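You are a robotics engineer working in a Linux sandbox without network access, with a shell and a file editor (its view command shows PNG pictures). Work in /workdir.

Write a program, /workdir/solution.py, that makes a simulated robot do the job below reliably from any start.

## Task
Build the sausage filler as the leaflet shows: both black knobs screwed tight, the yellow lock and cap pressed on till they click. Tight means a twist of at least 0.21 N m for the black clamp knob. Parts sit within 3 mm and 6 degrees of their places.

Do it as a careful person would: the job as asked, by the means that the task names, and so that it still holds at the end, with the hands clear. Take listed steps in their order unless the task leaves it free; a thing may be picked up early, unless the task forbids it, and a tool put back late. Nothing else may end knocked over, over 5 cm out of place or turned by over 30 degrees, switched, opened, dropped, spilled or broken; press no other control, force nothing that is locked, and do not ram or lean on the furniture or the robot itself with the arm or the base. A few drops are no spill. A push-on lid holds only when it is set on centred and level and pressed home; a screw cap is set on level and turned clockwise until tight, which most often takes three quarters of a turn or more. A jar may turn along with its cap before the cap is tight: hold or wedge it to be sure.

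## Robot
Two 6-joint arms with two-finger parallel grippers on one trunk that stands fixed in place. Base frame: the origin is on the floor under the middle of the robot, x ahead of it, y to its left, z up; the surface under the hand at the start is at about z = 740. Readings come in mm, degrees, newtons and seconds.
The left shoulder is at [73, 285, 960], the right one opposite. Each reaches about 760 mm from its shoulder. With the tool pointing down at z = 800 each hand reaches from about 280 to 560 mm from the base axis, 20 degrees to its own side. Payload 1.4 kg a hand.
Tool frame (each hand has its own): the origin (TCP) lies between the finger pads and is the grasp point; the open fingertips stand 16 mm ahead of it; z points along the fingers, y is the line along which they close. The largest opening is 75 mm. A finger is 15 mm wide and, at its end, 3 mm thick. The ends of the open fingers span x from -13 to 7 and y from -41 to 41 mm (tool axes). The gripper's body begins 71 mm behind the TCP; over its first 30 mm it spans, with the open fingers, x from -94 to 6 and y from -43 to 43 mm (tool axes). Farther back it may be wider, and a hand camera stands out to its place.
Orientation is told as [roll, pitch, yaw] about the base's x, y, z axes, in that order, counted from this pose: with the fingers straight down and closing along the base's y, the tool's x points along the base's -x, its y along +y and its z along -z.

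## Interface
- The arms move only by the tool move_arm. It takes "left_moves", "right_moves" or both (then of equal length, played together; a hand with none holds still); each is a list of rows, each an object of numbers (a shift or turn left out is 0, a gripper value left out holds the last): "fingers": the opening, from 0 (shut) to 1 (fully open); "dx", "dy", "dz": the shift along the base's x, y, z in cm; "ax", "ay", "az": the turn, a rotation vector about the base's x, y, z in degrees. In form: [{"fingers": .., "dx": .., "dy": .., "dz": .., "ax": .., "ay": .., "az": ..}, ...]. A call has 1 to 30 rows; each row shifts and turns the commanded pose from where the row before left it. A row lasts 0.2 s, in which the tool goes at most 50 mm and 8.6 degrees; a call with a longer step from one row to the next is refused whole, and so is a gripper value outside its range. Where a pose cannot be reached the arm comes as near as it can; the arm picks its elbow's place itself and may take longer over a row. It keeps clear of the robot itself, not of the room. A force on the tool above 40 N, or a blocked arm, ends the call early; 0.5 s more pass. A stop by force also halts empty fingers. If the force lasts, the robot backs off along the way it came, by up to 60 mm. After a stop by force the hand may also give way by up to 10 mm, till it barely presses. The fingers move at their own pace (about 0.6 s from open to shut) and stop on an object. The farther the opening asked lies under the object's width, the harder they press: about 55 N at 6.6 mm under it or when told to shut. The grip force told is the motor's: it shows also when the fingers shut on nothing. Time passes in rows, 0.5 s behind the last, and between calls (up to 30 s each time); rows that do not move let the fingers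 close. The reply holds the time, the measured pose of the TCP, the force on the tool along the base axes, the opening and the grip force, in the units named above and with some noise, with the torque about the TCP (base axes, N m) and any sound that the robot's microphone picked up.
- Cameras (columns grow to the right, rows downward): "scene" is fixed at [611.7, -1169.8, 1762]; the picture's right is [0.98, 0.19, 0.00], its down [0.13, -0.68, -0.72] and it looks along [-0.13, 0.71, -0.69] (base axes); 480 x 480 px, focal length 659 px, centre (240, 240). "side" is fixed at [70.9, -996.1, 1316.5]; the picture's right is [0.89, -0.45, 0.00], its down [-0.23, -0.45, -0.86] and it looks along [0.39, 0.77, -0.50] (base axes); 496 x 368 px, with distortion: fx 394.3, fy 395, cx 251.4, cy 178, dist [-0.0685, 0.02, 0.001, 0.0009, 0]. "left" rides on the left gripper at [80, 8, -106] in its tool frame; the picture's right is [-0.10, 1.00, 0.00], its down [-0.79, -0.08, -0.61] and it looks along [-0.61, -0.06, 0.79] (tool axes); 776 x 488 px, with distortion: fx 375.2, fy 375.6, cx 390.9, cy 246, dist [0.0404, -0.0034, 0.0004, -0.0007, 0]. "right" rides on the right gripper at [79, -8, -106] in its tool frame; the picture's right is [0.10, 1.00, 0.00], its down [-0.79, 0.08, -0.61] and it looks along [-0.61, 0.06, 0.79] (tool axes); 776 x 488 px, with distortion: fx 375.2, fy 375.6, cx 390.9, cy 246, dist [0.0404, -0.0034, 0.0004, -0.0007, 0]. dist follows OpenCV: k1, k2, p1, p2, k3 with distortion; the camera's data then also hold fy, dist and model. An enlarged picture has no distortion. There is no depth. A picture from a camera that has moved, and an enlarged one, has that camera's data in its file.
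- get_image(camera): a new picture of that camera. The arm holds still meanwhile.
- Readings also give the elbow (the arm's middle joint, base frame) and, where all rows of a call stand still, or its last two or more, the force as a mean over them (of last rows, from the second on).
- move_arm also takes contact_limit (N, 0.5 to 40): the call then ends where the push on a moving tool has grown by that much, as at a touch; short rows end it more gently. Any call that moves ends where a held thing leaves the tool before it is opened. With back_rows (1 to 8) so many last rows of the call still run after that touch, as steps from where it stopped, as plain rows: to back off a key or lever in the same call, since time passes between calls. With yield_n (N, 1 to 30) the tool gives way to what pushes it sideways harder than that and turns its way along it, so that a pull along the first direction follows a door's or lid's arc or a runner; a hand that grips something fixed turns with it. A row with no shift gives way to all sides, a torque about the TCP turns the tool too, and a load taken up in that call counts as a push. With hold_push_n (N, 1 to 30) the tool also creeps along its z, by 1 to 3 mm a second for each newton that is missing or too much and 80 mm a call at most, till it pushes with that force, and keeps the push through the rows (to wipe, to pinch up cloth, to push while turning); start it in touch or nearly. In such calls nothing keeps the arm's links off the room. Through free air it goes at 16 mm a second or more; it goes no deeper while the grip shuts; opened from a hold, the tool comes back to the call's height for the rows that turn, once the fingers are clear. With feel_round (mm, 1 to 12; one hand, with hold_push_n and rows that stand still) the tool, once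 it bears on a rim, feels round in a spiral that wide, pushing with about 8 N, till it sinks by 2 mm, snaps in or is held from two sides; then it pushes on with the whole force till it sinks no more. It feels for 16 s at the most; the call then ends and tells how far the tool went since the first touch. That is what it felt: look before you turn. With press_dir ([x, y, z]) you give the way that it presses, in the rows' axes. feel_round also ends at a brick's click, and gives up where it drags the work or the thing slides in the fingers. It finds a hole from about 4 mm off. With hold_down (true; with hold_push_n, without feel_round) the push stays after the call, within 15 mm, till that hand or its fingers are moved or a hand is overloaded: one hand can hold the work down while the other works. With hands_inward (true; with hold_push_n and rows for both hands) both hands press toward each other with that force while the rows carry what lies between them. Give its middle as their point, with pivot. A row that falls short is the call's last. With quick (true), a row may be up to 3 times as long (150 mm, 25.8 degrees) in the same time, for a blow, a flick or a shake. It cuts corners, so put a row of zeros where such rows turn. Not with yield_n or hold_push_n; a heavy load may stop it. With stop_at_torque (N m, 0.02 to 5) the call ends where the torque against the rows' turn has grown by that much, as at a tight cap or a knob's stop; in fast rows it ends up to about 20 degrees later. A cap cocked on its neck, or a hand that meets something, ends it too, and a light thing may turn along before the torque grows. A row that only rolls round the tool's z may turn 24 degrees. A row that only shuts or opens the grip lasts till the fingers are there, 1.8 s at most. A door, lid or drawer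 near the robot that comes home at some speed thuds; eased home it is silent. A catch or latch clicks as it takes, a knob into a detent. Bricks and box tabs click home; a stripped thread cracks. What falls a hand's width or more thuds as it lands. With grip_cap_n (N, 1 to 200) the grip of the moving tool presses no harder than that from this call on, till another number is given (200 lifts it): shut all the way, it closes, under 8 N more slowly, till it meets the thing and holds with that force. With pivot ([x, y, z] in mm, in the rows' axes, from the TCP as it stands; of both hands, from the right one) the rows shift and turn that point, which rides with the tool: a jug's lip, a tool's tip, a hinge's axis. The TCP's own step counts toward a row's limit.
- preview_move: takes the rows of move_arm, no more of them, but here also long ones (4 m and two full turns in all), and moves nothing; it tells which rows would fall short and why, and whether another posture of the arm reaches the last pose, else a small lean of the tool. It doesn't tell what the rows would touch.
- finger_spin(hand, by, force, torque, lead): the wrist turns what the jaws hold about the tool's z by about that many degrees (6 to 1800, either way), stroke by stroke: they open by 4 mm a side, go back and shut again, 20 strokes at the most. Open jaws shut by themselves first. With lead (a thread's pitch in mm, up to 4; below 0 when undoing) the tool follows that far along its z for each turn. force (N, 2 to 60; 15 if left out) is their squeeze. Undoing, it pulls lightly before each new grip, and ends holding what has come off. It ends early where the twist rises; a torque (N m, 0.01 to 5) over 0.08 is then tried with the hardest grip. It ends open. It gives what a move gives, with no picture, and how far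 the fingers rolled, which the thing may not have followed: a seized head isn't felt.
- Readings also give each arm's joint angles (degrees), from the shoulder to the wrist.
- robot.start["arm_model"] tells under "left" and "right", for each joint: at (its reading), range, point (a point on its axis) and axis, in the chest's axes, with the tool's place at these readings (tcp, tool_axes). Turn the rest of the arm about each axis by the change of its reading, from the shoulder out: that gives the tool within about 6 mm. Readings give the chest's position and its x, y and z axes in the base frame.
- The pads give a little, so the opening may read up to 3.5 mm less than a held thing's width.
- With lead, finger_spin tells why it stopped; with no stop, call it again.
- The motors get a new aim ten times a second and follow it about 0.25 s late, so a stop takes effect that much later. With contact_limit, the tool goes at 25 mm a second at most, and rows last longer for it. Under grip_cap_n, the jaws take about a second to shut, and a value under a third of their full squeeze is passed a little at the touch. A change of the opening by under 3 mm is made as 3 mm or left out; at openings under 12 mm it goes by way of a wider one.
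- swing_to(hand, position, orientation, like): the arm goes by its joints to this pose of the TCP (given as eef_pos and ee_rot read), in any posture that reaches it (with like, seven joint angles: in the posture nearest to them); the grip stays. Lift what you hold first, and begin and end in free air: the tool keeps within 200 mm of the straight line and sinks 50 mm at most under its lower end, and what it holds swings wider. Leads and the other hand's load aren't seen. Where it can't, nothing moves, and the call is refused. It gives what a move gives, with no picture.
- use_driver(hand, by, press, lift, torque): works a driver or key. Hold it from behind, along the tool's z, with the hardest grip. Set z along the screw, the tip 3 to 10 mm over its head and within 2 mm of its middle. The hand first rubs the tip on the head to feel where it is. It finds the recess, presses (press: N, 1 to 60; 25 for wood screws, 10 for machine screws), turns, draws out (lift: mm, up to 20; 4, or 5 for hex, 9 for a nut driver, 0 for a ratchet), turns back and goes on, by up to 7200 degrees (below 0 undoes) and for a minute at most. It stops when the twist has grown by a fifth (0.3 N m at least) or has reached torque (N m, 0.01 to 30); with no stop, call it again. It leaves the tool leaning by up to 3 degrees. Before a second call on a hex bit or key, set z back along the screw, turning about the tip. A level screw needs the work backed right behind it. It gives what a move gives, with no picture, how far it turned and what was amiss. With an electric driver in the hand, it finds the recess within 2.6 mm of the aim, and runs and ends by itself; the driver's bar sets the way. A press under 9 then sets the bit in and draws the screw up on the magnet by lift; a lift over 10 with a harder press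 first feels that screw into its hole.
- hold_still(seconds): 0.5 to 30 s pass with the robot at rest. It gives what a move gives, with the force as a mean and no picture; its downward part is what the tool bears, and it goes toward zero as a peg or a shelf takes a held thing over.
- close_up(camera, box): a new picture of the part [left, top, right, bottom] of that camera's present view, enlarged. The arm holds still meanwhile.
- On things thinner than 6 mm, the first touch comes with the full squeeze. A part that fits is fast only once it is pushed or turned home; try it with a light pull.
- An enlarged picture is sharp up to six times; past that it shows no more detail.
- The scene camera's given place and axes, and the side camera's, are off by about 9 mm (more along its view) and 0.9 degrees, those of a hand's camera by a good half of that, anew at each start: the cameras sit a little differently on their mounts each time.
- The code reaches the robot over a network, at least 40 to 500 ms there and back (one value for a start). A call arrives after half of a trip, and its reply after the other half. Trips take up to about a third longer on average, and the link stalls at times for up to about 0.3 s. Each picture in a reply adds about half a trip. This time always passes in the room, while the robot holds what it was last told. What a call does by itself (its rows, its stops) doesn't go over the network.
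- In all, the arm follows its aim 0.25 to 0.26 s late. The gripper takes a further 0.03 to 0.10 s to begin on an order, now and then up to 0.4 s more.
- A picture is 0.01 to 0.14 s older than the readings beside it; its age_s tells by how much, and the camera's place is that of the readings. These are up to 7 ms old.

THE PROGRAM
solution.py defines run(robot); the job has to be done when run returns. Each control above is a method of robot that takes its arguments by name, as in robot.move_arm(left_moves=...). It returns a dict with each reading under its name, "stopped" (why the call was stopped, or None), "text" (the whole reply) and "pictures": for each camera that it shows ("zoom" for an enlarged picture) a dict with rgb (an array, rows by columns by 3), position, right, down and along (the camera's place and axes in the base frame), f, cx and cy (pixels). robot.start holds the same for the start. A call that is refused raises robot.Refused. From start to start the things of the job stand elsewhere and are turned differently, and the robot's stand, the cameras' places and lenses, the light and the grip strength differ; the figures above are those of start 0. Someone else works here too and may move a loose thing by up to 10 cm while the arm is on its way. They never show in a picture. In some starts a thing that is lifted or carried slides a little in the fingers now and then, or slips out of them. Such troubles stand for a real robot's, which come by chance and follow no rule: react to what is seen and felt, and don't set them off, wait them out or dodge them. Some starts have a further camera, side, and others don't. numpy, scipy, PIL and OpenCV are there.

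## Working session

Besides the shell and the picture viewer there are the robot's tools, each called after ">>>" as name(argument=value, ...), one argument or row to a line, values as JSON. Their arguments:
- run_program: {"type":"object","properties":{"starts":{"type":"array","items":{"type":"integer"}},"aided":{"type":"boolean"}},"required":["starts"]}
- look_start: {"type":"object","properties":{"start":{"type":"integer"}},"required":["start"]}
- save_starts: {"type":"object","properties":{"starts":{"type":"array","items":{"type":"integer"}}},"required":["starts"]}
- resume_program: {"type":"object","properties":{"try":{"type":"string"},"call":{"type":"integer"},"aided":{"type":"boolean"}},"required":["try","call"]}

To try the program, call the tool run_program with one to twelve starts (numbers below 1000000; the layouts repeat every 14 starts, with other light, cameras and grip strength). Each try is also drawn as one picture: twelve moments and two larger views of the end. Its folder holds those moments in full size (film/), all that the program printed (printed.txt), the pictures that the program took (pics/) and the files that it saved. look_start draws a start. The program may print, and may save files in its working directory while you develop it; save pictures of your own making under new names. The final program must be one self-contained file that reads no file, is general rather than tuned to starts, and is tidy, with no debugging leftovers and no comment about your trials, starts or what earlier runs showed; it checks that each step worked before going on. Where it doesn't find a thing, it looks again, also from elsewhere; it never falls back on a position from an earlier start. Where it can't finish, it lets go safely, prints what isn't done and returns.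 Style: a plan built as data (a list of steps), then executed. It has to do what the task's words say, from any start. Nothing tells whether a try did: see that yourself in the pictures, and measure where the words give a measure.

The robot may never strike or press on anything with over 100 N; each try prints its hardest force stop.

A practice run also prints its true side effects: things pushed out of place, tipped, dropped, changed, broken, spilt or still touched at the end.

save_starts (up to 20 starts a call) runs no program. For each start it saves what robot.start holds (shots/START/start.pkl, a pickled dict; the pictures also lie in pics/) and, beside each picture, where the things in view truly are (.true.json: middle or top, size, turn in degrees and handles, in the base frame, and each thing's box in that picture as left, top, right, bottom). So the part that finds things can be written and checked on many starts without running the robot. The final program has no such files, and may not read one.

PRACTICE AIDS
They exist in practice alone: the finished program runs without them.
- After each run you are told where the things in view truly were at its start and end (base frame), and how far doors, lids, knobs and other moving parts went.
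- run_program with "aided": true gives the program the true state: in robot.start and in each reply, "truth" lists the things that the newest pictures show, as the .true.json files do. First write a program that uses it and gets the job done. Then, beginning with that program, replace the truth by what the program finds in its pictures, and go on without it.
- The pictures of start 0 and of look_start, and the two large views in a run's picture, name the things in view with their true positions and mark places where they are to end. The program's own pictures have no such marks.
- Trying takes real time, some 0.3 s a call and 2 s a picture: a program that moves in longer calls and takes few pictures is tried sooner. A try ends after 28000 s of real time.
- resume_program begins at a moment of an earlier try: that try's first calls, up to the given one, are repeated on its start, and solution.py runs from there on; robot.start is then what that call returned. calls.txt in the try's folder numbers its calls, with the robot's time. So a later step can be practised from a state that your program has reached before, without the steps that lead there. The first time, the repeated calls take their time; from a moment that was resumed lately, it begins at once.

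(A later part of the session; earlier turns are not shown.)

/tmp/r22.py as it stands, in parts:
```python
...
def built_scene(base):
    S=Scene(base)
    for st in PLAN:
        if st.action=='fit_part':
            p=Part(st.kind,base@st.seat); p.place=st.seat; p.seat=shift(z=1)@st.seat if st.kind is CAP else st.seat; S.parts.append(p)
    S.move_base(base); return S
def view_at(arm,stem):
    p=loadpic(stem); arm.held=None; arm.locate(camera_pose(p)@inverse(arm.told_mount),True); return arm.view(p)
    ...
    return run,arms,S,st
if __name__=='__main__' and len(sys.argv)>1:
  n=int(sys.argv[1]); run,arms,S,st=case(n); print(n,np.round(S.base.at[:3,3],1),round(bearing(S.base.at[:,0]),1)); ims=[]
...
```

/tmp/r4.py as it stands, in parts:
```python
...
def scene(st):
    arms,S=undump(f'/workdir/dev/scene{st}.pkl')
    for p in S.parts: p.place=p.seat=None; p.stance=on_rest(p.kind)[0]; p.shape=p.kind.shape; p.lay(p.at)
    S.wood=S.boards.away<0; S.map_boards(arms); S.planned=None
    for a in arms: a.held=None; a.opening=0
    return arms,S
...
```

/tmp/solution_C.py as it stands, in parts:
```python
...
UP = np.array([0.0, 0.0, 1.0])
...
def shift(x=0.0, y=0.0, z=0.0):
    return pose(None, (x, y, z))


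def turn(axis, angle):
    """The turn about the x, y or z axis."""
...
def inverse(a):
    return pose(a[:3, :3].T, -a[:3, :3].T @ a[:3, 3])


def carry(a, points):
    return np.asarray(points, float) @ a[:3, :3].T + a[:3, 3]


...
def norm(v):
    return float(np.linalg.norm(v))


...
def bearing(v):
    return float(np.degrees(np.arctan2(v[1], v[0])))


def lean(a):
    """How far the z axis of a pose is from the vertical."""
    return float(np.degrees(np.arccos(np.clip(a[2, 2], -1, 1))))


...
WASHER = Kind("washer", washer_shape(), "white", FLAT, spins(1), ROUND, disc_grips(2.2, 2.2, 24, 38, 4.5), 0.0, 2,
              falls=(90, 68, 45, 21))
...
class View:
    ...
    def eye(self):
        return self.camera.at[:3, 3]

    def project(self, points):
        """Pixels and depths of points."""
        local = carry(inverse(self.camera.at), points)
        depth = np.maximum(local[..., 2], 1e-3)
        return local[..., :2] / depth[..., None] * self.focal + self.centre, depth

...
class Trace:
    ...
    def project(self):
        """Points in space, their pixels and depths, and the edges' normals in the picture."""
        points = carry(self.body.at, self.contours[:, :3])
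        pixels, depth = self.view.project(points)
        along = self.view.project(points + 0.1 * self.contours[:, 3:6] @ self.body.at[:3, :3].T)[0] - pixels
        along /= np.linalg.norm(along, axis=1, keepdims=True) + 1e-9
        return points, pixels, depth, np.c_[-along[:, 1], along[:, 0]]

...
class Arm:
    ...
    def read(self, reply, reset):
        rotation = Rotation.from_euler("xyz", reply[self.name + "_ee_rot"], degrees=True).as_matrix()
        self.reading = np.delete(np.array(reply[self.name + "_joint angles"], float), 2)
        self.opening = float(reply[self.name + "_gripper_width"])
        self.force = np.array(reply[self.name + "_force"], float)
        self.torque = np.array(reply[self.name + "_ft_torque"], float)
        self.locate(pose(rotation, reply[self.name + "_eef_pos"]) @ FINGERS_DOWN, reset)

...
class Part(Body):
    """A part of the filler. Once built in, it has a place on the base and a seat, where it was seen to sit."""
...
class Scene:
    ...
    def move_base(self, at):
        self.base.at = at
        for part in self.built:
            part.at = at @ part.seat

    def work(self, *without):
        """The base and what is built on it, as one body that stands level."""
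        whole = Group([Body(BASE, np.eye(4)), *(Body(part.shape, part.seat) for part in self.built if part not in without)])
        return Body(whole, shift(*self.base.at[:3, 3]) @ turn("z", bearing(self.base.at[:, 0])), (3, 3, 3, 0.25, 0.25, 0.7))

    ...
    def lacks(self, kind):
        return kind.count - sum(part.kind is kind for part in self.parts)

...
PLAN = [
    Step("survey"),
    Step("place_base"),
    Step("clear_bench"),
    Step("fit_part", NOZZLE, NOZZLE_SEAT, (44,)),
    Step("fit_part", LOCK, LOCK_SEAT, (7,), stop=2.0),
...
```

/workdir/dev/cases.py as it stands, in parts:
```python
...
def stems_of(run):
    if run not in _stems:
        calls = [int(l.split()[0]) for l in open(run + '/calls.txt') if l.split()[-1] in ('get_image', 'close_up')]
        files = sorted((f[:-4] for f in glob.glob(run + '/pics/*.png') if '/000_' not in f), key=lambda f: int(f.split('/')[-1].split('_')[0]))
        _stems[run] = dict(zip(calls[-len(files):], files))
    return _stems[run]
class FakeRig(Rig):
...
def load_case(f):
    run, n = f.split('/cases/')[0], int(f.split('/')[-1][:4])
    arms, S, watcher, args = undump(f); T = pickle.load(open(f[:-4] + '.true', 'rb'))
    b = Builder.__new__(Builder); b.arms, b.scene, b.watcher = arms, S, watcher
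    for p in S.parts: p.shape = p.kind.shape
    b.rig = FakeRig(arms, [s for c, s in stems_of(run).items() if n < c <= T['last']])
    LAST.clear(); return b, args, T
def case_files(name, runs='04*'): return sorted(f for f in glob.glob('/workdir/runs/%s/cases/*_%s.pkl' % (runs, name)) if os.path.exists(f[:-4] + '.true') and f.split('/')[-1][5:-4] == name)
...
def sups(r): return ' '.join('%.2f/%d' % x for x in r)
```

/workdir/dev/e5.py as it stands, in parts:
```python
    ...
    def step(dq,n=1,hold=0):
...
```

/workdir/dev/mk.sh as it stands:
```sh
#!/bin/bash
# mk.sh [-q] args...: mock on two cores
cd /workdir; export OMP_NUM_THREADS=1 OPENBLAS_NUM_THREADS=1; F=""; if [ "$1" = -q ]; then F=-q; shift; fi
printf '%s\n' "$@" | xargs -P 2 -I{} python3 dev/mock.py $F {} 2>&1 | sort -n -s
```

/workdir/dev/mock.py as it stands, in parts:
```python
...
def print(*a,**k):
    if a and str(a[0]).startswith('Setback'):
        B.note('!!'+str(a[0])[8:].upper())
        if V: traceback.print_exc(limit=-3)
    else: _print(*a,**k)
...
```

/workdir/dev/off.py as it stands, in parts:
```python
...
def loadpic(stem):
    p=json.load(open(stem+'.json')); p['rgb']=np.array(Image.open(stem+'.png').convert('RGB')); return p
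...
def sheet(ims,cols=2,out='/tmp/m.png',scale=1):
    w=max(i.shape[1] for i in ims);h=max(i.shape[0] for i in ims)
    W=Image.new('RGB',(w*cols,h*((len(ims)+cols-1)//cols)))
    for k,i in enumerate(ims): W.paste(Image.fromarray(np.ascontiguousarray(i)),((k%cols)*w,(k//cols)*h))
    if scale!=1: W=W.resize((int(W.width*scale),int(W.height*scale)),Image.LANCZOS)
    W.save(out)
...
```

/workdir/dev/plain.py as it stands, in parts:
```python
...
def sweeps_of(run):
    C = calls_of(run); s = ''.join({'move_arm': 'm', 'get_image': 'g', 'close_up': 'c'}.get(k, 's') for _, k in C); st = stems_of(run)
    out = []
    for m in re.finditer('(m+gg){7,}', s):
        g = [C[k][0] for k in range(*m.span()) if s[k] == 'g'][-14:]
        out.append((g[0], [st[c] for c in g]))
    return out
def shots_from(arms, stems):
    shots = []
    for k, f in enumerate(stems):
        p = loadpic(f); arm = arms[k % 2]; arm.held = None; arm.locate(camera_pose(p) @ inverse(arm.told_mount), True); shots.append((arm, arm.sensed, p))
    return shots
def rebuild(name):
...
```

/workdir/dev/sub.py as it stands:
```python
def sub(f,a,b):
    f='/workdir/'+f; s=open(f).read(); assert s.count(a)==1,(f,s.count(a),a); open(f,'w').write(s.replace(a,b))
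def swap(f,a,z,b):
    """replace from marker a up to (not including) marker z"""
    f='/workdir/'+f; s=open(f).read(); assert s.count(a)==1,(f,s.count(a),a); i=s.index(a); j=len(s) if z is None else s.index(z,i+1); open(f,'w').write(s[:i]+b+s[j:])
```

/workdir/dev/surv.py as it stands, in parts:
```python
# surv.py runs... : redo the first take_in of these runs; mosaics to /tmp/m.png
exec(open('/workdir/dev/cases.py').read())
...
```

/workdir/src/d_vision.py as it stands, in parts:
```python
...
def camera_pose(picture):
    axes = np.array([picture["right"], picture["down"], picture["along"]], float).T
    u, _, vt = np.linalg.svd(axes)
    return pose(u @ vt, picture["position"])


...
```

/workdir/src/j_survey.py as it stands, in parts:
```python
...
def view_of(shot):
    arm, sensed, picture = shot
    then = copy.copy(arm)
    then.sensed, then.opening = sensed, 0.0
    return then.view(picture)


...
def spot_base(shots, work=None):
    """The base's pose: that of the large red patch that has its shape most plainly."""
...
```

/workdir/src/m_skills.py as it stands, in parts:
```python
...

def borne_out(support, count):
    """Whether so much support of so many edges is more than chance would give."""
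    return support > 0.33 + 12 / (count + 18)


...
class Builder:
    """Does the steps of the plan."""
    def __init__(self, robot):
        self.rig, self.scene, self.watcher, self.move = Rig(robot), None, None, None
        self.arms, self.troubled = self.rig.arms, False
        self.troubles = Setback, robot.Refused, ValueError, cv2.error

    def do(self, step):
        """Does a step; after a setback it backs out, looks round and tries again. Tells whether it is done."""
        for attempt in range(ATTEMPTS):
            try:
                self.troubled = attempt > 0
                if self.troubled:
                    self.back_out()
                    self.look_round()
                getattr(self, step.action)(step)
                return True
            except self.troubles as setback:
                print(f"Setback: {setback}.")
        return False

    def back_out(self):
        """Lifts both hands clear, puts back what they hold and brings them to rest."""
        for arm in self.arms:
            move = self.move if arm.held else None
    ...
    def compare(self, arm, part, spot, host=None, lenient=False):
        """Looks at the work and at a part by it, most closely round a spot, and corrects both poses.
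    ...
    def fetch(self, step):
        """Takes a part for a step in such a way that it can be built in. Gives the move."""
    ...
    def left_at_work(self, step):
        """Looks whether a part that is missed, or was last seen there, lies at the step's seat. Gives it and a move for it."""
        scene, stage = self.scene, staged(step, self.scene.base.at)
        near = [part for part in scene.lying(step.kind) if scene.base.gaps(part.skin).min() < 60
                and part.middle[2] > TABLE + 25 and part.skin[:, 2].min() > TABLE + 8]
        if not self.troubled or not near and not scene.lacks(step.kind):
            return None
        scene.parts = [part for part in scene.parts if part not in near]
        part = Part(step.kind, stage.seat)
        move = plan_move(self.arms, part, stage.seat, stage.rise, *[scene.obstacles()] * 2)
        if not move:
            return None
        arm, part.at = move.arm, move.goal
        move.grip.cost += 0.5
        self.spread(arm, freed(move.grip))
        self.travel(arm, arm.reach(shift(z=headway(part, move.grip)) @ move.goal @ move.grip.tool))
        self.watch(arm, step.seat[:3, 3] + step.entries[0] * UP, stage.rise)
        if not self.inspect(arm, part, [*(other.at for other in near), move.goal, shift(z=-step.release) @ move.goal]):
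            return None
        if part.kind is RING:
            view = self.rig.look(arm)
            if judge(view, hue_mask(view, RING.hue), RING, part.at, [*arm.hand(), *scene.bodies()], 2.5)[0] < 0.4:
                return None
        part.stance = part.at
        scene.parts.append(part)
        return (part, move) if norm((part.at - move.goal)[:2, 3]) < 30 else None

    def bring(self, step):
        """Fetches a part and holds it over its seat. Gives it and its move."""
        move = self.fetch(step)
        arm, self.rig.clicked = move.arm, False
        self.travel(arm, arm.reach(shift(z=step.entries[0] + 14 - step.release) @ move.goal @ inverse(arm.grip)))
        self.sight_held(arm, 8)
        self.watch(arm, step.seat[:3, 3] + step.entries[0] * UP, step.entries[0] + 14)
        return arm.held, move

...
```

```bash
cd /workdir; export OMP_NUM_THREADS=1 OPENBLAS_NUM_THREADS=1; cat > /tmp/r28.py <<'E'
exec(open('/tmp/r22.py').read().split("if __name__")[0])
def lone(run,after):
    st=stems_of(run); sw={s for _,S in sweeps_of(run) for s in S}
    return [(c,s) for c,s in sorted(st.items()) if c>after and s not in sw]
run='/workdir/runs/057_start103'; arms,base=rebuild('057_start103'); ims=[]
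for c,s in lone(run,540):
    p=loadpic(s); arm=arms[1]; arm.opening=38.; v=view_at(arm,s)
    ray=v.camera.at[:3,:3]@np.r_[(np.array(v.tone.shape[1::-1])/2-v.centre)/v.focal,1]
    g=v.eye+ray*(748-v.eye[2])/ray[2]; t=arm.tool
    print(c,np.round(p['position']),'aim',g[:2].round(),'tilt %.0f head %.0f'%(180-lean(t),bearing(t[:3,2])),'tcp',t[:3,3].round())
    im=np.ascontiguousarray(cv2.resize(p['rgb'],(258,162))[::-1,::-1]); cv2.putText(im,str(c),(4,20),0,.7,(0,255,0),2); ims.append(im)
sheet(ims[:48],6,'/tmp/m.png')
E
python3 /tmp/r28.py
```

```text
541 [446. 397. 915.] aim [ 334. -129.] tilt 1 head -102 tcp [ 212. -144.  992.]
579 [ 285.  323. 1042.] aim [ 400. -132.] tilt 1 head -102 tcp [ 212. -144.  992.]
580 [ 285.  323. 1042.] aim [ 285. -164.] tilt 1 head -102 tcp [ 212. -144.  992.]
581 [ 241.   15. 1113.] aim [538. 380.] tilt 27 head 60 tcp [ 332.   83. 1044.]
582 [ 241.   15. 1113.] aim [542. 587.] tilt 27 head 60 tcp [ 332.   83. 1044.]
583 [ 285.  323. 1042.] aim [772. 396.] tilt 27 head 60 tcp [ 332.   83. 1044.]
584 [ 285.  323. 1042.] aim [551. 248.] tilt 27 head 60 tcp [ 332.   83. 1044.]
585 [ 241.   16. 1113.] aim [539. 381.] tilt 27 head 60 tcp [ 333.   83. 1044.]
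586 [ 241.   16. 1113.] aim [546. 595.] tilt 27 head 60 tcp [ 333.   83. 1044.]
587 [ 285.  323. 1042.] aim [773. 397.] tilt 27 head 60 tcp [ 333.   83. 1044.]
588 [ 285.  323. 1042.] aim [558. 241.] tilt 27 head 60 tcp [ 333.   83. 1044.]
589 [ 241.   16. 1113.] aim [541. 375.] tilt 27 head 60 tcp [ 333.   84. 1045.]
590 [ 241.   16. 1113.] aim [547. 581.] tilt 27 head 60 tcp [ 333.   84. 1045.]
591 [ 285.  323. 1042.] aim [774. 398.] tilt 27 head 60 tcp [ 333.   84. 1045.]
592 [ 285.  323. 1042.] aim [509. 210.] tilt 27 head 60 tcp [ 333.   84. 1045.]
593 [ 241.   16. 1113.] aim [541. 375.] tilt 27 head 60 tcp [ 333.   84. 1045.]
594 [ 241.   16. 1113.] aim [514. 540.] tilt 27 head 60 tcp [ 333.   84. 1045.]
639 [ 298.  321. 1057.] aim [774. 399.] tilt 27 head 60 tcp [ 333.   84. 1045.]
640 [ 298.  321. 1057.] aim [560. 260.] tilt 27 head 60 tcp [ 333.   84. 1045.]
641 [ 268.   72. 1060.] aim [568. 400.] tilt 26 head 58 tcp [365. 127. 988.]
642 [ 268.   72. 1060.] aim [565. 623.] tilt 26 head 58 tcp [365. 127. 988.]
643 [ 298.  320. 1057.] aim [723. 326.] tilt 26 head 58 tcp [365. 127. 988.]
644 [ 298.  320. 1057.] aim [549. 239.] tilt 26 head 58 tcp [365. 127. 988.]
645 [ 268.   72. 1060.] aim [569. 399.] tilt 26 head 58 tcp [365. 127. 987.]
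646 [ 268.   72. 1060.] aim [573. 623.] tilt 26 head 58 tcp [365. 128. 987.]
691 [ 272.  321. 1025.] aim [723. 327.] tilt 26 head 58 tcp [365. 128. 987.]
692 [ 272.  321. 1025.] aim [521. 229.] tilt 26 head 58 tcp [365. 128. 987.]
693 [ 222.   99. 1100.] aim [567. 370.] tilt 28 head 57 tcp [ 321.  140. 1024.]
694 [ 222.   99. 1100.] aim [575. 525.] tilt 28 head 57 tcp [ 321.  141. 1024.]
695 [ 272.  321. 1025.] aim [733. 302.] tilt 28 head 57 tcp [ 321.  141. 1024.]
696 [ 272.  321. 1025.] aim [518. 245.] tilt 28 head 57 tcp [ 321.  141. 1024.]
697 [ 221.   99. 1100.] aim [568. 372.] tilt 28 head 57 tcp [ 321.  141. 1024.]
698 [ 221.   99. 1100.] aim [580. 531.] tilt 28 head 57 tcp [ 321.  141. 1024.]
699 [ 272.  321. 1024.] aim [734. 304.] tilt 28 head 57 tcp [ 321.  141. 1024.]
700 [ 272.  321. 1024.] aim [470. 232.] tilt 28 head 57 tcp [ 321.  141. 1024.]
701 [ 221.  100. 1101.] aim [568. 372.] tilt 28 head 58 tcp [ 321.  142. 1024.]
702 [ 221.  100. 1101.] aim [544. 487.] tilt 28 head 58 tcp [ 321.  142. 1024.]
705 [ 272.  321. 1024.] aim [734. 305.] tilt 28 head 58 tcp [ 321.  142. 1024.]
706 [ 272.  321. 1024.] aim [514. 249.] tilt 28 head 58 tcp [ 321.  142. 1024.]
707 [ 241.  -68. 1131.] aim [531. 374.] tilt 36 head 99 tcp [ 265.   58. 1085.]
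708 [ 241.  -68. 1131.] aim [526. 616.] tilt 36 head 99 tcp [ 265.   58. 1085.]
709 [ 272.  321. 1024.] aim [ 450. 1040.] tilt 36 head 99 tcp [ 265.   58. 1085.]
710 [ 272.  321. 1024.] aim [337. 521.] tilt 36 head 99 tcp [ 265.   58. 1085.]
711 [ 241.  -68. 1131.] aim [532. 376.] tilt 36 head 99 tcp [ 265.   58. 1085.]
712 [ 241.  -68. 1131.] aim [529. 625.] tilt 36 head 99 tcp [ 265.   58. 1085.]
713 [ 272.  321. 1024.] aim [ 450. 1039.] tilt 36 head 99 tcp [ 265.   58. 1085.]
714 [ 272.  321. 1024.] aim [344. 530.] tilt 36 head 99 tcp [ 265.   58. 1085.]
715 [ 241.  -69. 1131.] aim [538. 374.] tilt 36 head 99 tcp [ 265.   58. 1085.]
716 [ 241.  -69. 1131.] aim [534. 616.] tilt 36 head 99 tcp [ 265.   58. 1085.]
762 [ 261.  321. 1006.] aim [ 451. 1038.] tilt 36 head 99 tcp [ 265.   58. 1085.]
763 [ 261.  321. 1006.] aim [328. 486.] tilt 36 head 99 tcp [ 265.   58. 1085.]
764 [ 273.   44. 1078.] aim [559. 399.] tilt 27 head 64 tcp [ 366.  104. 1005.]
765 [ 273.   44. 1078.] aim [534. 614.] tilt 27 head 64 tcp [ 366.  104. 1005.]
766 [ 261.  321. 1006.] aim [730. 334.] tilt 27 head 64 tcp [ 366.  104. 1005.]
767 [ 261.  321. 1006.] aim [530. 232.] tilt 27 head 64 tcp [ 366.  104. 1005.]
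768 [ 273.   44. 1078.] aim [559. 401.] tilt 27 head 64 tcp [ 366.  105. 1005.]
769 [ 273.   44. 1078.] aim [540. 623.] tilt 27 head 64 tcp [ 366.  105. 1005.]
770 [ 261.  320. 1006.] aim [729. 334.] tilt 27 head 64 tcp [ 366.  105. 1005.]
771 [ 261.  320. 1006.] aim [484. 210.] tilt 27 head 64 tcp [ 366.  105. 1005.]
772 [ 273.   45. 1078.] aim [559. 401.] tilt 27 head 64 tcp [ 366.  105. 1004.]
773 [ 273.   45. 1078.] aim [508. 568.] tilt 27 head 64 tcp [ 366.  105. 1004.]
776 [ 261.  320. 1006.] aim [729. 334.] tilt 27 head 64 tcp [ 366.  105. 1004.]
777 [ 261.  320. 1006.] aim [523. 232.] tilt 27 head 64 tcp [ 366.  105. 1004.]
778 [ 257.  -94. 1135.] aim [508. 382.] tilt 26 head 57 tcp [ 346.  -20. 1070.]
779 [ 257.  -94. 1135.] aim [516. 642.] tilt 26 head 57 tcp [ 346.  -20. 1070.]
780 [ 261.  320. 1005.] aim [820. 373.] tilt 26 head 57 tcp [ 346.  -20. 1070.]
781 [ 261.  320. 1005.] aim [582. 174.] tilt 26 head 57 tcp [ 346.  -20. 1070.]
782 [ 257.  -95. 1135.] aim [506. 382.] tilt 26 head 57 tcp [ 346.  -20. 1070.]
783 [ 257.  -95. 1135.] aim [518. 651.] tilt 26 head 57 tcp [ 346.  -20. 1070.]
784 [ 262.  320. 1005.] aim [819. 371.] tilt 26 head 57 tcp [ 346.  -20. 1070.]
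785 [ 262.  320. 1005.] aim [529. 130.] tilt 26 head 57 tcp [ 346.  -20. 1070.]
786 [ 257.  -95. 1135.] aim [505. 382.] tilt 26 head 57 tcp [ 346.  -21. 1070.]
787 [ 257.  -95. 1135.] aim [495. 600.] tilt 26 head 57 tcp [ 346.  -21. 1070.]
818 [440. 386. 883.] aim [592. 228.] tilt 26 head 57 tcp [ 346.  -21. 1070.]
828 [ 147.  444. 1124.] aim [819. 370.] tilt 26 head 57 tcp [ 346.  -21. 1070.]
829 [ 142. -168. 1126.] aim [ 501. -155.] tilt 7 head 33 tcp [ 229. -166. 1030.]
831 [ 335.  447. 1115.] aim [ 501. -155.] tilt 7 head 33 tcp [ 229. -166. 1030.]
832 [ 347. -154. 1115.] aim [449. 246.] tilt 15 head 35 tcp [ 374.  -56. 1028.]
834 [ 406.  321. 1107.] aim [449. 246.] tilt 15 head 35 tcp [ 374.  -56. 1028.]
835 [ 414. -288. 1108.] aim [723.  55.] tilt 20 head 10 tcp [ 485. -212. 1029.]
837 [ 287.  319. 1115.] aim [723.  55.] tilt 20 head 10 tcp [ 485. -212. 1029.]
838 [ 287. -293. 1115.] aim [ 713. -253.] tilt 12 head -0 tcp [ 384. -287. 1030.]
840 [ 425.  312. 1111.] aim [ 713. -253.] tilt 12 head -0 tcp [ 384. -287. 1030.]
841 [ 412. -295. 1108.] aim [ 804. -601.] tilt 20 head -9 tcp [ 490. -362. 1029.]
843 [ 366.  175. 1117.] aim [ 804. -601.] tilt 20 head -9 tcp [ 490. -362. 1029.]
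844 [ 354. -427. 1116.] aim [ 537. -826.] tilt 15 head -35 tcp [ 389. -519. 1031.]
846 [ 150.  184. 1124.] aim [ 537. -826.] tilt 15 head -35 tcp [ 389. -519. 1031.]
847 [ 152. -427. 1123.] aim [ 498. -368.] tilt 8 head -33 tcp [ 238. -417. 1030.]
880 [ 283.  320. 1044.] aim [ 498. -368.] tilt 8 head -33 tcp [ 238. -417. 1030.]
881 [ 283.  320. 1044.] aim [ 366. -431.] tilt 8 head -33 tcp [ 238. -417. 1030.]
882 [ 268.  -64. 1127.] aim [508. 383.] tilt 23 head 67 tcp [ 354.    4. 1051.]
883 [ 268.  -64. 1127.] aim [509. 631.] tilt 23 head 67 tcp [ 354.    4. 1051.]
884 [ 283.  320. 1044.] aim [719. 287.] tilt 23 head 67 tcp [ 354.    4. 1051.]
885 [ 283.  320. 1044.] aim [533. 159.] tilt 23 head 67 tcp [ 354.    4. 1051.]
886 [ 268.  -63. 1127.] aim [507. 383.] tilt 23 head 67 tcp [ 354.    4. 1051.]
887 [ 268.  -63. 1127.] aim [512. 639.] tilt 23 head 67 tcp [ 354.    4. 1051.]
890 [ 282.  320. 1044.] aim [720. 288.] tilt 23 head 67 tcp [ 354.    4. 1051.]
891 [ 282.  320. 1044.] aim [528. 160.] tilt 23 head 67 tcp [ 354.    4. 1051.]
892 [ 214.   45. 1064.] aim [584. 399.] tilt 28 head 52 tcp [318.  83. 992.]
893 [ 214.   45. 1064.] aim [641. 654.] tilt 28 head 52 tcp [318.  83. 992.]
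894 [ 282.  320. 1044.] aim [708. 220.] tilt 28 head 52 tcp [318.  83. 992.]
895 [ 282.  320. 1044.] aim [507. 177.] tilt 28 head 52 tcp [318.  83. 992.]
896 [ 214.   45. 1064.] aim [586. 401.] tilt 28 head 52 tcp [318.  83. 992.]
897 [ 214.   45. 1064.] aim [649. 665.] tilt 28 head 52 tcp [317.  83. 992.]
898 [ 282.  320. 1044.] aim [709. 221.] tilt 28 head 52 tcp [317.  83. 992.]
899 [ 282.  320. 1044.] aim [510. 176.] tilt 28 head 52 tcp [317.  83. 992.]
900 [ 213.   45. 1065.] aim [588. 401.] tilt 28 head 52 tcp [317.  84. 993.]
901 [ 213.   45. 1065.] aim [649. 652.] tilt 28 head 52 tcp [317.  84. 993.]
902 [ 282.  320. 1044.] aim [711. 223.] tilt 28 head 52 tcp [317.  84. 993.]
903 [ 282.  320. 1044.] aim [470. 150.] tilt 28 head 52 tcp [317.  84. 993.]
904 [ 213.   45. 1065.] aim [588. 403.] tilt 28 head 52 tcp [317.  84. 993.]
905 [ 213.   45. 1065.] aim [607. 595.] tilt 28 head 52 tcp [317.  84. 993.]
908 [ 281.  320. 1043.] aim [712. 224.] tilt 28 head 52 tcp [317.  84. 993.]
909 [ 281.  320. 1043.] aim [512. 179.] tilt 28 head 52 tcp [317.  84. 993.]
910 [ 275. -116. 1120.] aim [503. 386.] tilt 41 head 35 tcp [ 346.   -7. 1086.]
911 [ 275. -116. 1120.] aim [510. 696.] tilt 41 head 35 tcp [ 346.   -7. 1086.]
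912 [ 281.  320. 1043.] aim [1011. 1007.] tilt 41 head 35 tcp [ 346.   -7. 1086.]
913 [ 281.  320. 1043.] aim [789. 369.] tilt 41 head 35 tcp [ 346.   -7. 1086.]
914 [ 274. -116. 1120.] aim [503. 386.] tilt 41 head 35 tcp [ 346.   -7. 1086.]
915 [ 274. -116. 1120.] aim [487. 645.] tilt 41 head 35 tcp [ 346.   -7. 1086.]
960 [ 279.  322. 1025.] aim [1009. 1007.] tilt 41 head 35 tcp [ 346.   -7. 1086.]
961 [ 279.  322. 1025.] aim [756. 396.] tilt 41 head 35 tcp [ 346.   -7. 1086.]
962 [ 249.  -22. 1107.] aim [522. 370.] tilt 27 head 70 tcp [ 335.   51. 1035.]
963 [ 249.  -22. 1107.] aim [548. 625.] tilt 27 head 70 tcp [ 335.   51. 1035.]
964 [ 279.  322. 1025.] aim [710. 360.] tilt 27 head 70 tcp [ 335.   51. 1035.]
965 [ 279.  322. 1025.] aim [504. 220.] tilt 27 head 70 tcp [ 335.   51. 1035.]
966 [ 250.  -22. 1108.] aim [522. 372.] tilt 27 head 70 tcp [ 335.   51. 1036.]
967 [ 250.  -21. 1108.] aim [552. 633.] tilt 27 head 70 tcp [ 335.   51. 1036.]
968 [ 279.  321. 1024.] aim [712. 362.] tilt 27 head 70 tcp [ 335.   51. 1036.]
969 [ 279.  321. 1024.] aim [464. 169.] tilt 27 head 70 tcp [ 335.   51. 1036.]
970 [ 250.  -21. 1108.] aim [522. 372.] tilt 27 head 70 tcp [ 335.   52. 1036.]
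971 [ 250.  -21. 1108.] aim [516. 582.] tilt 27 head 70 tcp [ 335.   52. 1036.]
974 [ 279.  322. 1024.] aim [713. 365.] tilt 27 head 70 tcp [ 335.   52. 1036.]
975 [ 279.  322. 1024.] aim [501. 220.] tilt 27 head 70 tcp [ 335.   52. 1036.]
976 [ 224.  105. 1055.] aim [564. 373.] tilt 24 head 47 tcp [326. 142. 979.]
977 [ 224.  105. 1055.] aim [650. 591.] tilt 24 head 47 tcp [326. 142. 979.]
978 [ 279.  321. 1024.] aim [680. 267.] tilt 24 head 47 tcp [326. 142. 979.]
979 [ 279.  321. 1024.] aim [489. 213.] tilt 24 head 47 tcp [326. 142. 979.]
980 [ 224.  106. 1055.] aim [564. 373.] tilt 24 head 47 tcp [326. 143. 979.]
981 [ 224.  106. 1055.] aim [660. 601.] tilt 24 head 47 tcp [326. 143. 979.]
982 [ 279.  321. 1024.] aim [679. 267.] tilt 24 head 47 tcp [326. 143. 979.]
983 [ 279.  321. 1024.] aim [443. 183.] tilt 24 head 47 tcp [326. 143. 979.]
984 [ 224.  106. 1055.] aim [563. 373.] tilt 24 head 47 tcp [326. 143. 979.]
985 [ 224.  106. 1055.] aim [603. 544.] tilt 24 head 47 tcp [326. 143. 979.]
1016 [ 486. -275.  858.] aim [ 616. -274.] tilt 26 head -17 tcp [ 598. -307.  800.]
1018 [ 481. -281.  835.] aim [ 582. -278.] tilt 25 head -17 tcp [ 593. -312.  775.]
1023 [ 485. -283.  862.] aim [ 637. -275.] tilt 27 head -16 tcp [ 598. -313.  805.]
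1030 [265. -87. 859.] aim [372.  -6.] tilt 26 head 18 tcp [377. -46. 799.]
1059 [214. 171. 889.] aim [217.  78.] tilt 11 head -76 tcp [223.  78. 799.]
```

View /tmp/m.png

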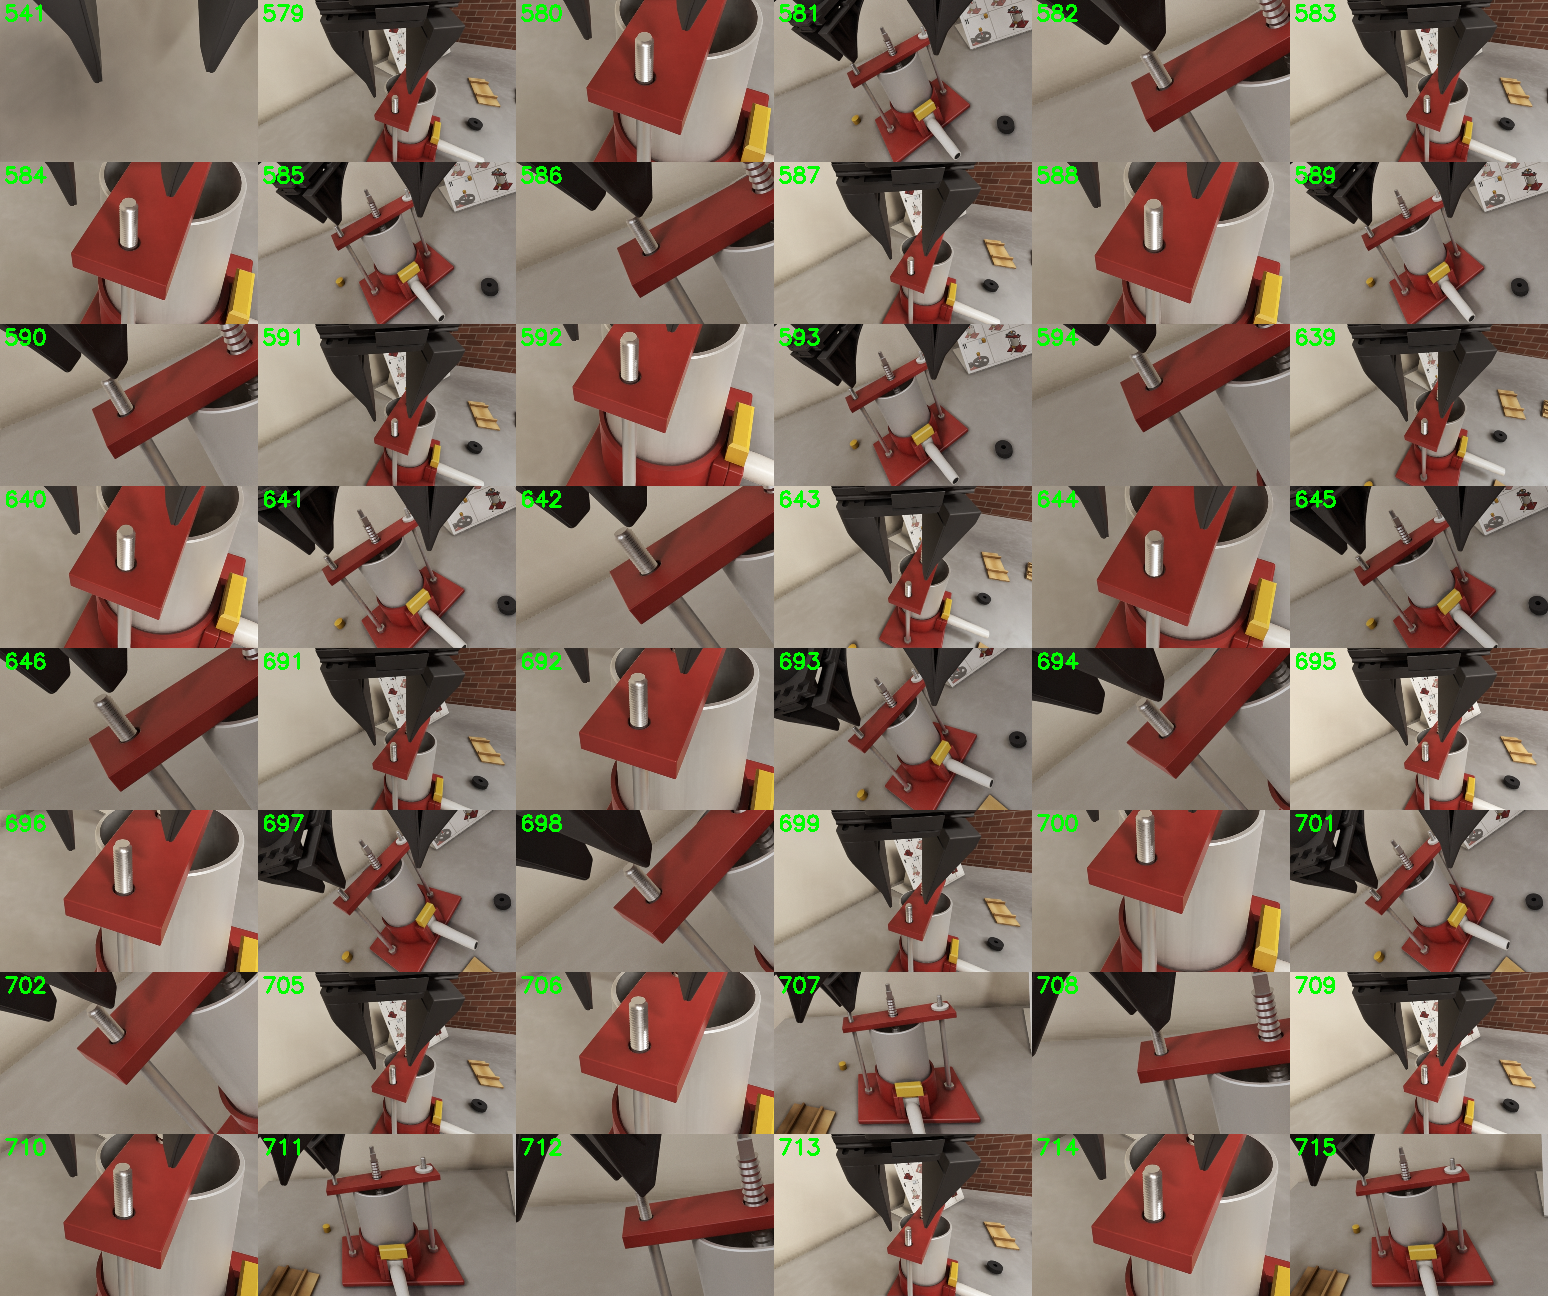

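```bash
cd /workdir; export OMP_NUM_THREADS=1 OPENBLAS_NUM_THREADS=1; cat > /tmp/r29.py <<'E'
exec(open('/tmp/r22.py').read().split("if __name__")[0])
run='/workdir/runs/057_start103'; arms,base=rebuild('057_start103'); st=stems_of(run)
for a in arms: a.opening=0.
S=built_scene(base); S.parts=S.parts[:7]
first,stems=[s for s in sweeps_of(run) if s[0]==553][0]
at=spot_base(shots_from(arms,stems)); step=[s for s in PLAN if s.kind is WASHER][1]
if norm(carry(at,step.seat[:3,3])[:2]-(400,330))>norm(carry(at@turn('z',180),step.seat[:3,3])[:2]-(400,330)): print('flip?')
S.move_base(at); print(at[:3,3],bearing(at[:,0]))
_col=coloured; C=[]
def coloured(*a): C.append(_col(*a)); return 0
def report(b,arm,part,spot):
    C.clear(); SS=[]; _b=borne_out; globals()['borne_out']=lambda *s:(SS.append(s),_b(*s))[1]
    b.compare(arm,part,spot,None,True); globals()['borne_out']=_b
    return sups(SS[-2:])+' col '+' '.join('%.2f'%c for c in C)
if sys.argv[1]=='p':
  for c in (579,583,587,591,639,643,691,695,699,705,709,713,762,766,770,776,780,784):
    stems=[st[c+k] for k in range(4)]; arms[0].opening=34.
    for a,s in zip(arms,stems[::2]): view_at(a,s)
    for dz in (0,2.5):
        b=Builder.__new__(Builder); b.arms,b.scene,b.watcher=arms,S,arms[1]; b.rig=FakeRig(arms,stems); b.troubled=True
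        part=Part(WASHER,S.base.at@shift(z=dz)@step.seat); spot=carry(inverse(S.base.at)@part.at,part.shape.middle)+2*UP
        print(c,dz,report(b,arms[0],part,spot),flush=True)
else:
  k=0
  for f in case_files('compare','05*')+case_files('compare','04*')[::-1]:
    b,args,T=load_case(f); part=args[1]
    if part.kind.small and part is not args[0].held and part.kind is WASHER:
        b.troubled=False; print(tag(f),report(b,args[0],part,args[2]),T['abs'],T['tilt'],flush=True); k+=1
        if k>=26: break
E
timeout 150 python3 /tmp/r29.py r > /tmp/a.log 2>&1 & timeout 150 python3 /tmp/r29.py p; wait; cat /tmp/a.log; cat /tmp/mock.log
```

```text
Traceback (most recent call last):
  File "/tmp/r29.py", line 6, in <module>
    at=spot_base(shots_from(arms,stems)); step=[s for s in PLAN if s.kind is WASHER][1]
  File "/workdir/src/j_survey.py", line 93, in spot_base
    raise Setback("the base is not to be seen")
Setback: the base is not to be seen
0 OK cpu 45 sim 756: @(407,-77|-30), 2 parks
Traceback (most recent call last):
  File "/tmp/r29.py", line 6, in <module>
    at=spot_base(shots_from(arms,stems)); step=[s for s in PLAN if s.kind is WASHER][1]
  File "/workdir/src/j_survey.py", line 93, in spot_base
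    raise Setback("the base is not to be seen")
Setback: the base is not to be seen
```

```bash
cd /workdir; export OMP_NUM_THREADS=1 OPENBLAS_NUM_THREADS=1; python3 - <<'E'
s=open('/tmp/r29.py').read()
a=s.index("first,stems=[s for"); b=s.index("_col=coloured")
s=s[:a]+'''step=[s for s in PLAN if s.kind is WASHER][1]
if sys.argv[1]=='p':
    first,stems=[s for s in sweeps_of(run) if s[0]==553][0]
    S.move_base(shift(420,200,740)@turn('z',-90)); at=spot_base(shots_from(arms,stems),S.work())
    S.move_base(at); print(at[:3,3],bearing(at[:,0]),carry(at,step.seat[:3,3]))
'''+s[b:]
open('/tmp/r29.py','w').write(s)
E
timeout 150 python3 /tmp/r29.py r > /tmp/a.log 2>&1 & timeout 150 python3 /tmp/r29.py p; wait; cat /tmp/a.log; cat /tmp/mock.log
```

```text
[453.3 277.6 740. ] -30.937729798810263 [391.5 314.7 919. ]
579 0  col 
579 2.5  col 
583 0 0.75/1977 0.51/30 col 
583 2.5 0.75/1977 0.54/44 col 0.75 0.75 0.00 0.00
587 0  col 
587 2.5 0.75/1977 0.53/42 col 0.75 0.75 0.00 0.00
591 0  col 
591 2.5 0.75/2005 0.51/42 col 
639 0 0.71/1915 0.66/42 col 0.50 1.00 0.00 0.00
639 2.5 0.71/1915 0.66/40 col 0.50 0.75 0.00 0.00
643 0 0.72/1913 0.55/52 col 0.67 0.67 0.00 0.00
643 2.5 0.72/1916 0.65/42 col 0.50 1.00 0.00 0.00
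691 0  col 
691 2.5  col 
054/75:0519 0.69/1297 0.94/340 col 0.81 0.83 0.49 0.55 [507. 408. 921.] 1
054/75:0589 0.73/2128 0.92/20 col 0.00 0.00 0.00 0.00 [507. 408. 921.] 1
054/75:0593 0.73/2128 0.87/18 col 0.00 0.00 0.00 0.00 [507. 408. 921.] 1
054/75:0599  col  [507. 408. 921.] 1
054/75:0603  col  [507. 408. 921.] 1
054/75:0734 0.73/2097 0.89/342 col 0.79 0.82 0.74 0.79 [366. 435. 922.] 1
054/89:0506 0.73/1298 0.93/344 col 0.68 0.68 0.88 0.85 [508. 247. 921.] 0
054/89:0638 0.72/1802 0.90/340 col 0.71 0.85 0.76 0.82 [379. 311. 921.] 180
048/69:0564 0.76/1900 0.89/334 col 0.77 0.83 0.78 0.86 [ 356. -101.  921.] 0
048/69:0529 0.79/941 0.93/336 col 0.76 0.74 0.74 0.76 [494. -58. 921.] 0
048/68:0640 0.66/1825 0.87/342 col 0.74 0.79 0.76 0.79 [ 363. -134.  921.] 0
048/68:0601 0.70/1164 0.91/298 col 0.68 0.68 0.80 0.77 [ 484. -212.  921.] 0
048/67:0526 0.73/1476 0.90/342 col 0.79 0.79 0.79 0.79 [ 451. -158.  921.] 0
048/67:0480 0.69/1573 0.90/342 col 0.79 0.85 0.80 0.80 [ 426. -300.  921.] 0
048/66:0684 0.77/1885 0.88/332 col 0.82 0.88 0.74 0.76 [318. -70. 921.] 0
048/66:0647 0.81/1043 0.92/340 col 0.79 0.79 0.76 0.76 [447.  -5. 921.] 0
048/65:0638 0.75/1984 0.91/338 col 0.74 0.71 0.73 0.91 [351. -88. 921.] 0
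048/65:0595 0.72/898 0.92/334 col 0.66 0.69 0.79 0.71 [485. -35. 921.] 0
048/63:0583 0.80/1305 0.95/338 col 0.80 0.71 0.79 0.79 [ 477. -130.  921.] 0
048/63:0539 0.80/1741 0.93/328 col 0.68 0.74 0.78 0.84 [348. -70. 921.] 0
048/62:0595 0.79/976 0.92/326 col 0.85 0.82 0.76 0.88 [496. -81. 921.] 0
0 OK cpu 45 sim 756: @(407,-77|-30), 2 parks
1 OK cpu 56 sim 854: @(528,-3|155), @(422,64|170), @(440,77|176), @(422,89|176), @(434,82|170), 1 parks
2 OK cpu 44 sim 776: 2 parks
```

```bash
cd /workdir; export OMP_NUM_THREADS=1 OPENBLAS_NUM_THREADS=1; pkill -f xargs; pkill -f dev/mock.py; cat > /tmp/e3.py <<'E'
exec(open('/workdir/dev/sub.py').read())
sub('src/m_skills.py','''            return False
        if part is not arm.held and part.kind.small and part.kind.falls and all(
''','''            return False
        if part is not arm.held and part.kind is WASHER and supports[1][1] < 100:
            return False
        if part is not arm.held and part.kind.small and part.kind.falls and all(
''')
sub('src/m_skills.py','''        self.arms, self.troubled = self.rig.arms, False
''','''        self.arms, self.troubled, self.fetched = self.rig.arms, False, None
''')
sub('src/m_skills.py','''        """Looks whether a part that is missed, or was last seen there, lies at the step's seat. Gives it and a move for it."""
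''','''        """Looks whether a fetched part that is missed, or was last seen there, lies at its seat. Gives it and a move for it."""
''')
sub('src/m_skills.py','''        if not self.troubled or not near and not scene.lacks(step.kind):
''','''        if not self.troubled or not near and not (self.fetched is step and scene.lacks(step.kind)):
''')
sub('src/m_skills.py','''        move = self.fetch(step)
        arm, self.rig.clicked = move.arm, False
''','''        move = self.fetch(step)
        arm, self.fetched, self.rig.clicked = move.arm, step, False
''')
E
python3 /tmp/e3.py; diff -r /tmp/src_bak16 src; sed -n 1,200p dev/mock.py | grep -n "argv\|def \|slip" | head -50; (./dev/mk.sh -q 3 5 7 9 13 4 > /tmp/mock.log 2>&1 &)
```

```text
diff -r /tmp/src_bak16/f_calibration.py src/f_calibration.py
6c6
<     """Finds where the camera sits on the hand from pictures of the open fingers. Gives the edges' support."""
---
>     """Finds where the camera sits on the hand from pictures of the open fingers. Tells whether they were made out."""
13,16c13,17
<     tries = []
<     for depth in (-14, -7, 0, 7, 14):
<         camera.at = arm.mount @ shift(z=depth)
<         tries.append((min(fit(views, fingers, reaches=(9, 5, 2.5, 1)))[0], camera.at))
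---
>     tries = [(0, None)]
>     for across in sorted(itertools.product((0, -7, 7, -14, 14), repeat=2), key=norm):
>         for depth in (-14, -7, 0, 7, 14) if max(tries, key=lambda item: item[0])[0] < 0.8 else ():
>             camera.at = arm.told_mount @ shift(*across, depth)
>             tries.append((min(fit(views, fingers, reaches=(9, 5, 2.5, 1)))[0], camera.at))
18c19
<     if support > 0.45:
---
>     if support > 0.55:
20c21
<     return support
---
>     return support > 0.55
diff -r /tmp/src_bak16/j_survey.py src/j_survey.py
41,44c41,48
<     for posture in ((0, 230, -3, 0), (10, 300, 2, 0), SURVEY[0]):
<         rig.swing({arm: arm.posture(*posture) for arm in rig.arms})
<         for arm in rig.arms:
<             pictures[arm].append(rig.picture(arm))
---
>     for postures in (((0, 230, -3, 0), (10, 300, 2, 0), SURVEY[0]), SURVEY[1:4], SURVEY[4:]):
>         for posture in postures if pictures else ():
>             rig.swing({arm: arm.posture(*posture) for arm in rig.arms})
>             for arm in pictures:
>                 pictures[arm].append(rig.picture(arm))
>         pictures = {arm: [] for arm in pictures if not fit_mount(arm, pictures[arm])}
>     if pictures:
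>         raise Setback("a hand's camera cannot make out its fingers")
46d49
<         fit_mount(arm, pictures[arm])
diff -r /tmp/src_bak16/l_planning.py src/l_planning.py
569,570c569,573
< def plan_hitch(arms, draw, obstacles):
<     """The arm and the tool's poses for a draw: before the rod, on it, at the pull's end, and clear again."""
---
> def plan_hitch(arms, draw, obstacles, scatter=0.0):
>     """The arm and the tool's poses for a draw: before the rod, on it, at the pull's end, and clear again.
> 
>     A scatter of the costs lets other ways than the easiest have their turn.
>     """
577c580
<         options.append((strain(arm, arm.solve(tools)).mean() + (height - 85) / 40, arm, tools))
---
>         options.append((strain(arm, arm.solve(tools)).mean() + (height - 85) / 40 + CHANCE.uniform(0, scatter), arm, tools))
diff -r /tmp/src_bak16/m_skills.py src/m_skills.py
127c127
< ATTEMPTS = 8
---
> ATTEMPTS = 14
140c140
<         self.arms, self.troubled = self.rig.arms, False
---
>         self.arms, self.troubled, self.fetched = self.rig.arms, False, None
349c349
<         """Corrects the pose of the base and all that is built on it."""
---
>         """Corrects the pose of the base and all that is built on it; the parts' play keeps the fit from being close."""
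351c351
<         if not refit_work(self.rig.look(arm), work, [*arm.hand(), *self.scene.loose], 10):
---
>         if not refit_work(self.rig.look(arm), work, [*arm.hand(), *self.scene.loose], 10, 0.47 - 0.07 * self.troubled):
401a402,403
>         if part is not arm.held and part.kind is WASHER and supports[1][1] < 100:
>             return False
543c545
<             hitch = plan_hitch(self.arms, draw, scene.obstacles(scene.base))
---
>             hitch = plan_hitch(self.arms, draw, scene.obstacles(scene.base), 3.0 * self.troubled)
558a561,562
>         if self.troubled:
>             self.settle(arm, tools[1], np.zeros(3), 4.0, 2, False)
690c694
<         """Looks whether a part that is missed, or was last seen there, lies at the step's seat. Gives it and a move for it."""
---
>         """Looks whether a fetched part that is missed, or was last seen there, lies at its seat. Gives it and a move for it."""
694c698
<         if not self.troubled or not near and not scene.lacks(step.kind):
---
>         if not self.troubled or not near and not (self.fetched is step and scene.lacks(step.kind)):
719c723
<         arm, self.rig.clicked = move.arm, False
---
>         arm, self.fetched, self.rig.clicked = move.arm, step, False
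4:ATTEMPTS=2; V='-v' in sys.argv
8:    def __init__(s,arms): s.arms,s.robot,s.clicked,s.rows,s.width=arms,R,False,0,0
9:    def put(s,arm,q):
12:    def follow(s,paths,pace=35.,rest=3,free=True,force=(0,0,0),**o):
19:    def regain(s,arm): arm.astray=False
20:    def send(s,aims,rest=0,**o): return True
21:    def fingers(s,arm,gap,**o):
23:    def look(s,*a): return None
25:    def __init__(s,arms,scene): s.rig=MockRig(arms); s.arms,s.scene,s.watcher,s.move,s.out=arms,scene,None,None,[]; s.rig.width=None; s.troubles=(Setback,)
26:    def survey(s,step): pass
27:    def look_round(s): pass
28:    def sight(s,arm,part,*a):
34:    def sight_held(s,*a): return True
35:    def sight_square(s,*a): pass
36:    def sight_work(s,*a): return True
37:    def compare(s,*a,**k): return True
38:    def left_at_work(s,*a): return None
39:    def inspect(s,arm,part,guesses): part.at=guesses[-1]; return True
40:    def overlook(s,arm):
43:    def note(s,t):
46:    def take(s,part,move):
48:        def fingers(arm,gap,**o):
54:    def lay_down(s,move,hold): s.note('park %s(%s %.1f)'%(move.arm.held.kind.name.split()[-1],move.arm.name[0],move.cost)); Builder.lay_down(s,move,hold)
55:    def insert(s,arm,step,seat):
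59:    def pull(s,arm,tools,draw):
61:    def come_over(s,arm,*a):
63:    def tighten(s,step):
68:        def fingers(arm,gap,**o):
75:def print(*a,**k):
80:def scatter_parts(S,rng):
82:    def fits(b,others,lim):
92:for arg in [a for a in sys.argv[1:] if a[0]!='-']:
116:    if '-q' in sys.argv: out=[t for t in out if t.startswith(('!!','NOW','@'))]+['%d parks'%sum(t.startswith('park') for t in out)]
```

```bash
cd /workdir; export OMP_NUM_THREADS=1 OPENBLAS_NUM_THREADS=1; cat > /tmp/r30.py <<'E'
exec(open('/tmp/r22.py').read().split("if __name__")[0])
run='/workdir/runs/057_start103'; arms,base=rebuild('057_start103'); st=stems_of(run)
for a in arms: a.opening=0.
SW=dict(sweeps_of(run)); ims=[]
for key in (13,1035):
  for shot in shots_from(arms,SW[key]):
    v=view_of(shot)
    for P in ((658,-294,751),(217,78,748)):
      px,d=v.project(np.array([P],float)); x,y=px[0].astype(int)
      if d[0]>50 and 45<x<730 and 45<y<443 and (key==1035 or P[0]==658) and v.clear[y,x]:
        im=cv2.undistort(shot[2]['rgb'],np.array([[shot[2]['f'],0,shot[2]['cx']],[0,shot[2]['f'],shot[2]['cy']],[0,0,1]]),np.array(shot[2]['dist'],float))
        im=np.ascontiguousarray(cv2.resize(im[y-45:y+45,x-45:x+45],(300,300),interpolation=cv2.INTER_CUBIC)[::-1,::-1]); cv2.putText(im,'%d %d d%d'%(key,P[0],d[0]),(4,20),0,.6,(0,255,0),2); ims.append(im)
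im=np.ascontiguousarray(cv2.resize(loadpic(st[1059])['rgb'],(300,300))[::-1,::-1]); ims.append(im)
sheet(ims,5,'/tmp/m.png')
E
python3 /tmp/r30.py
```

```text
(no output)
```

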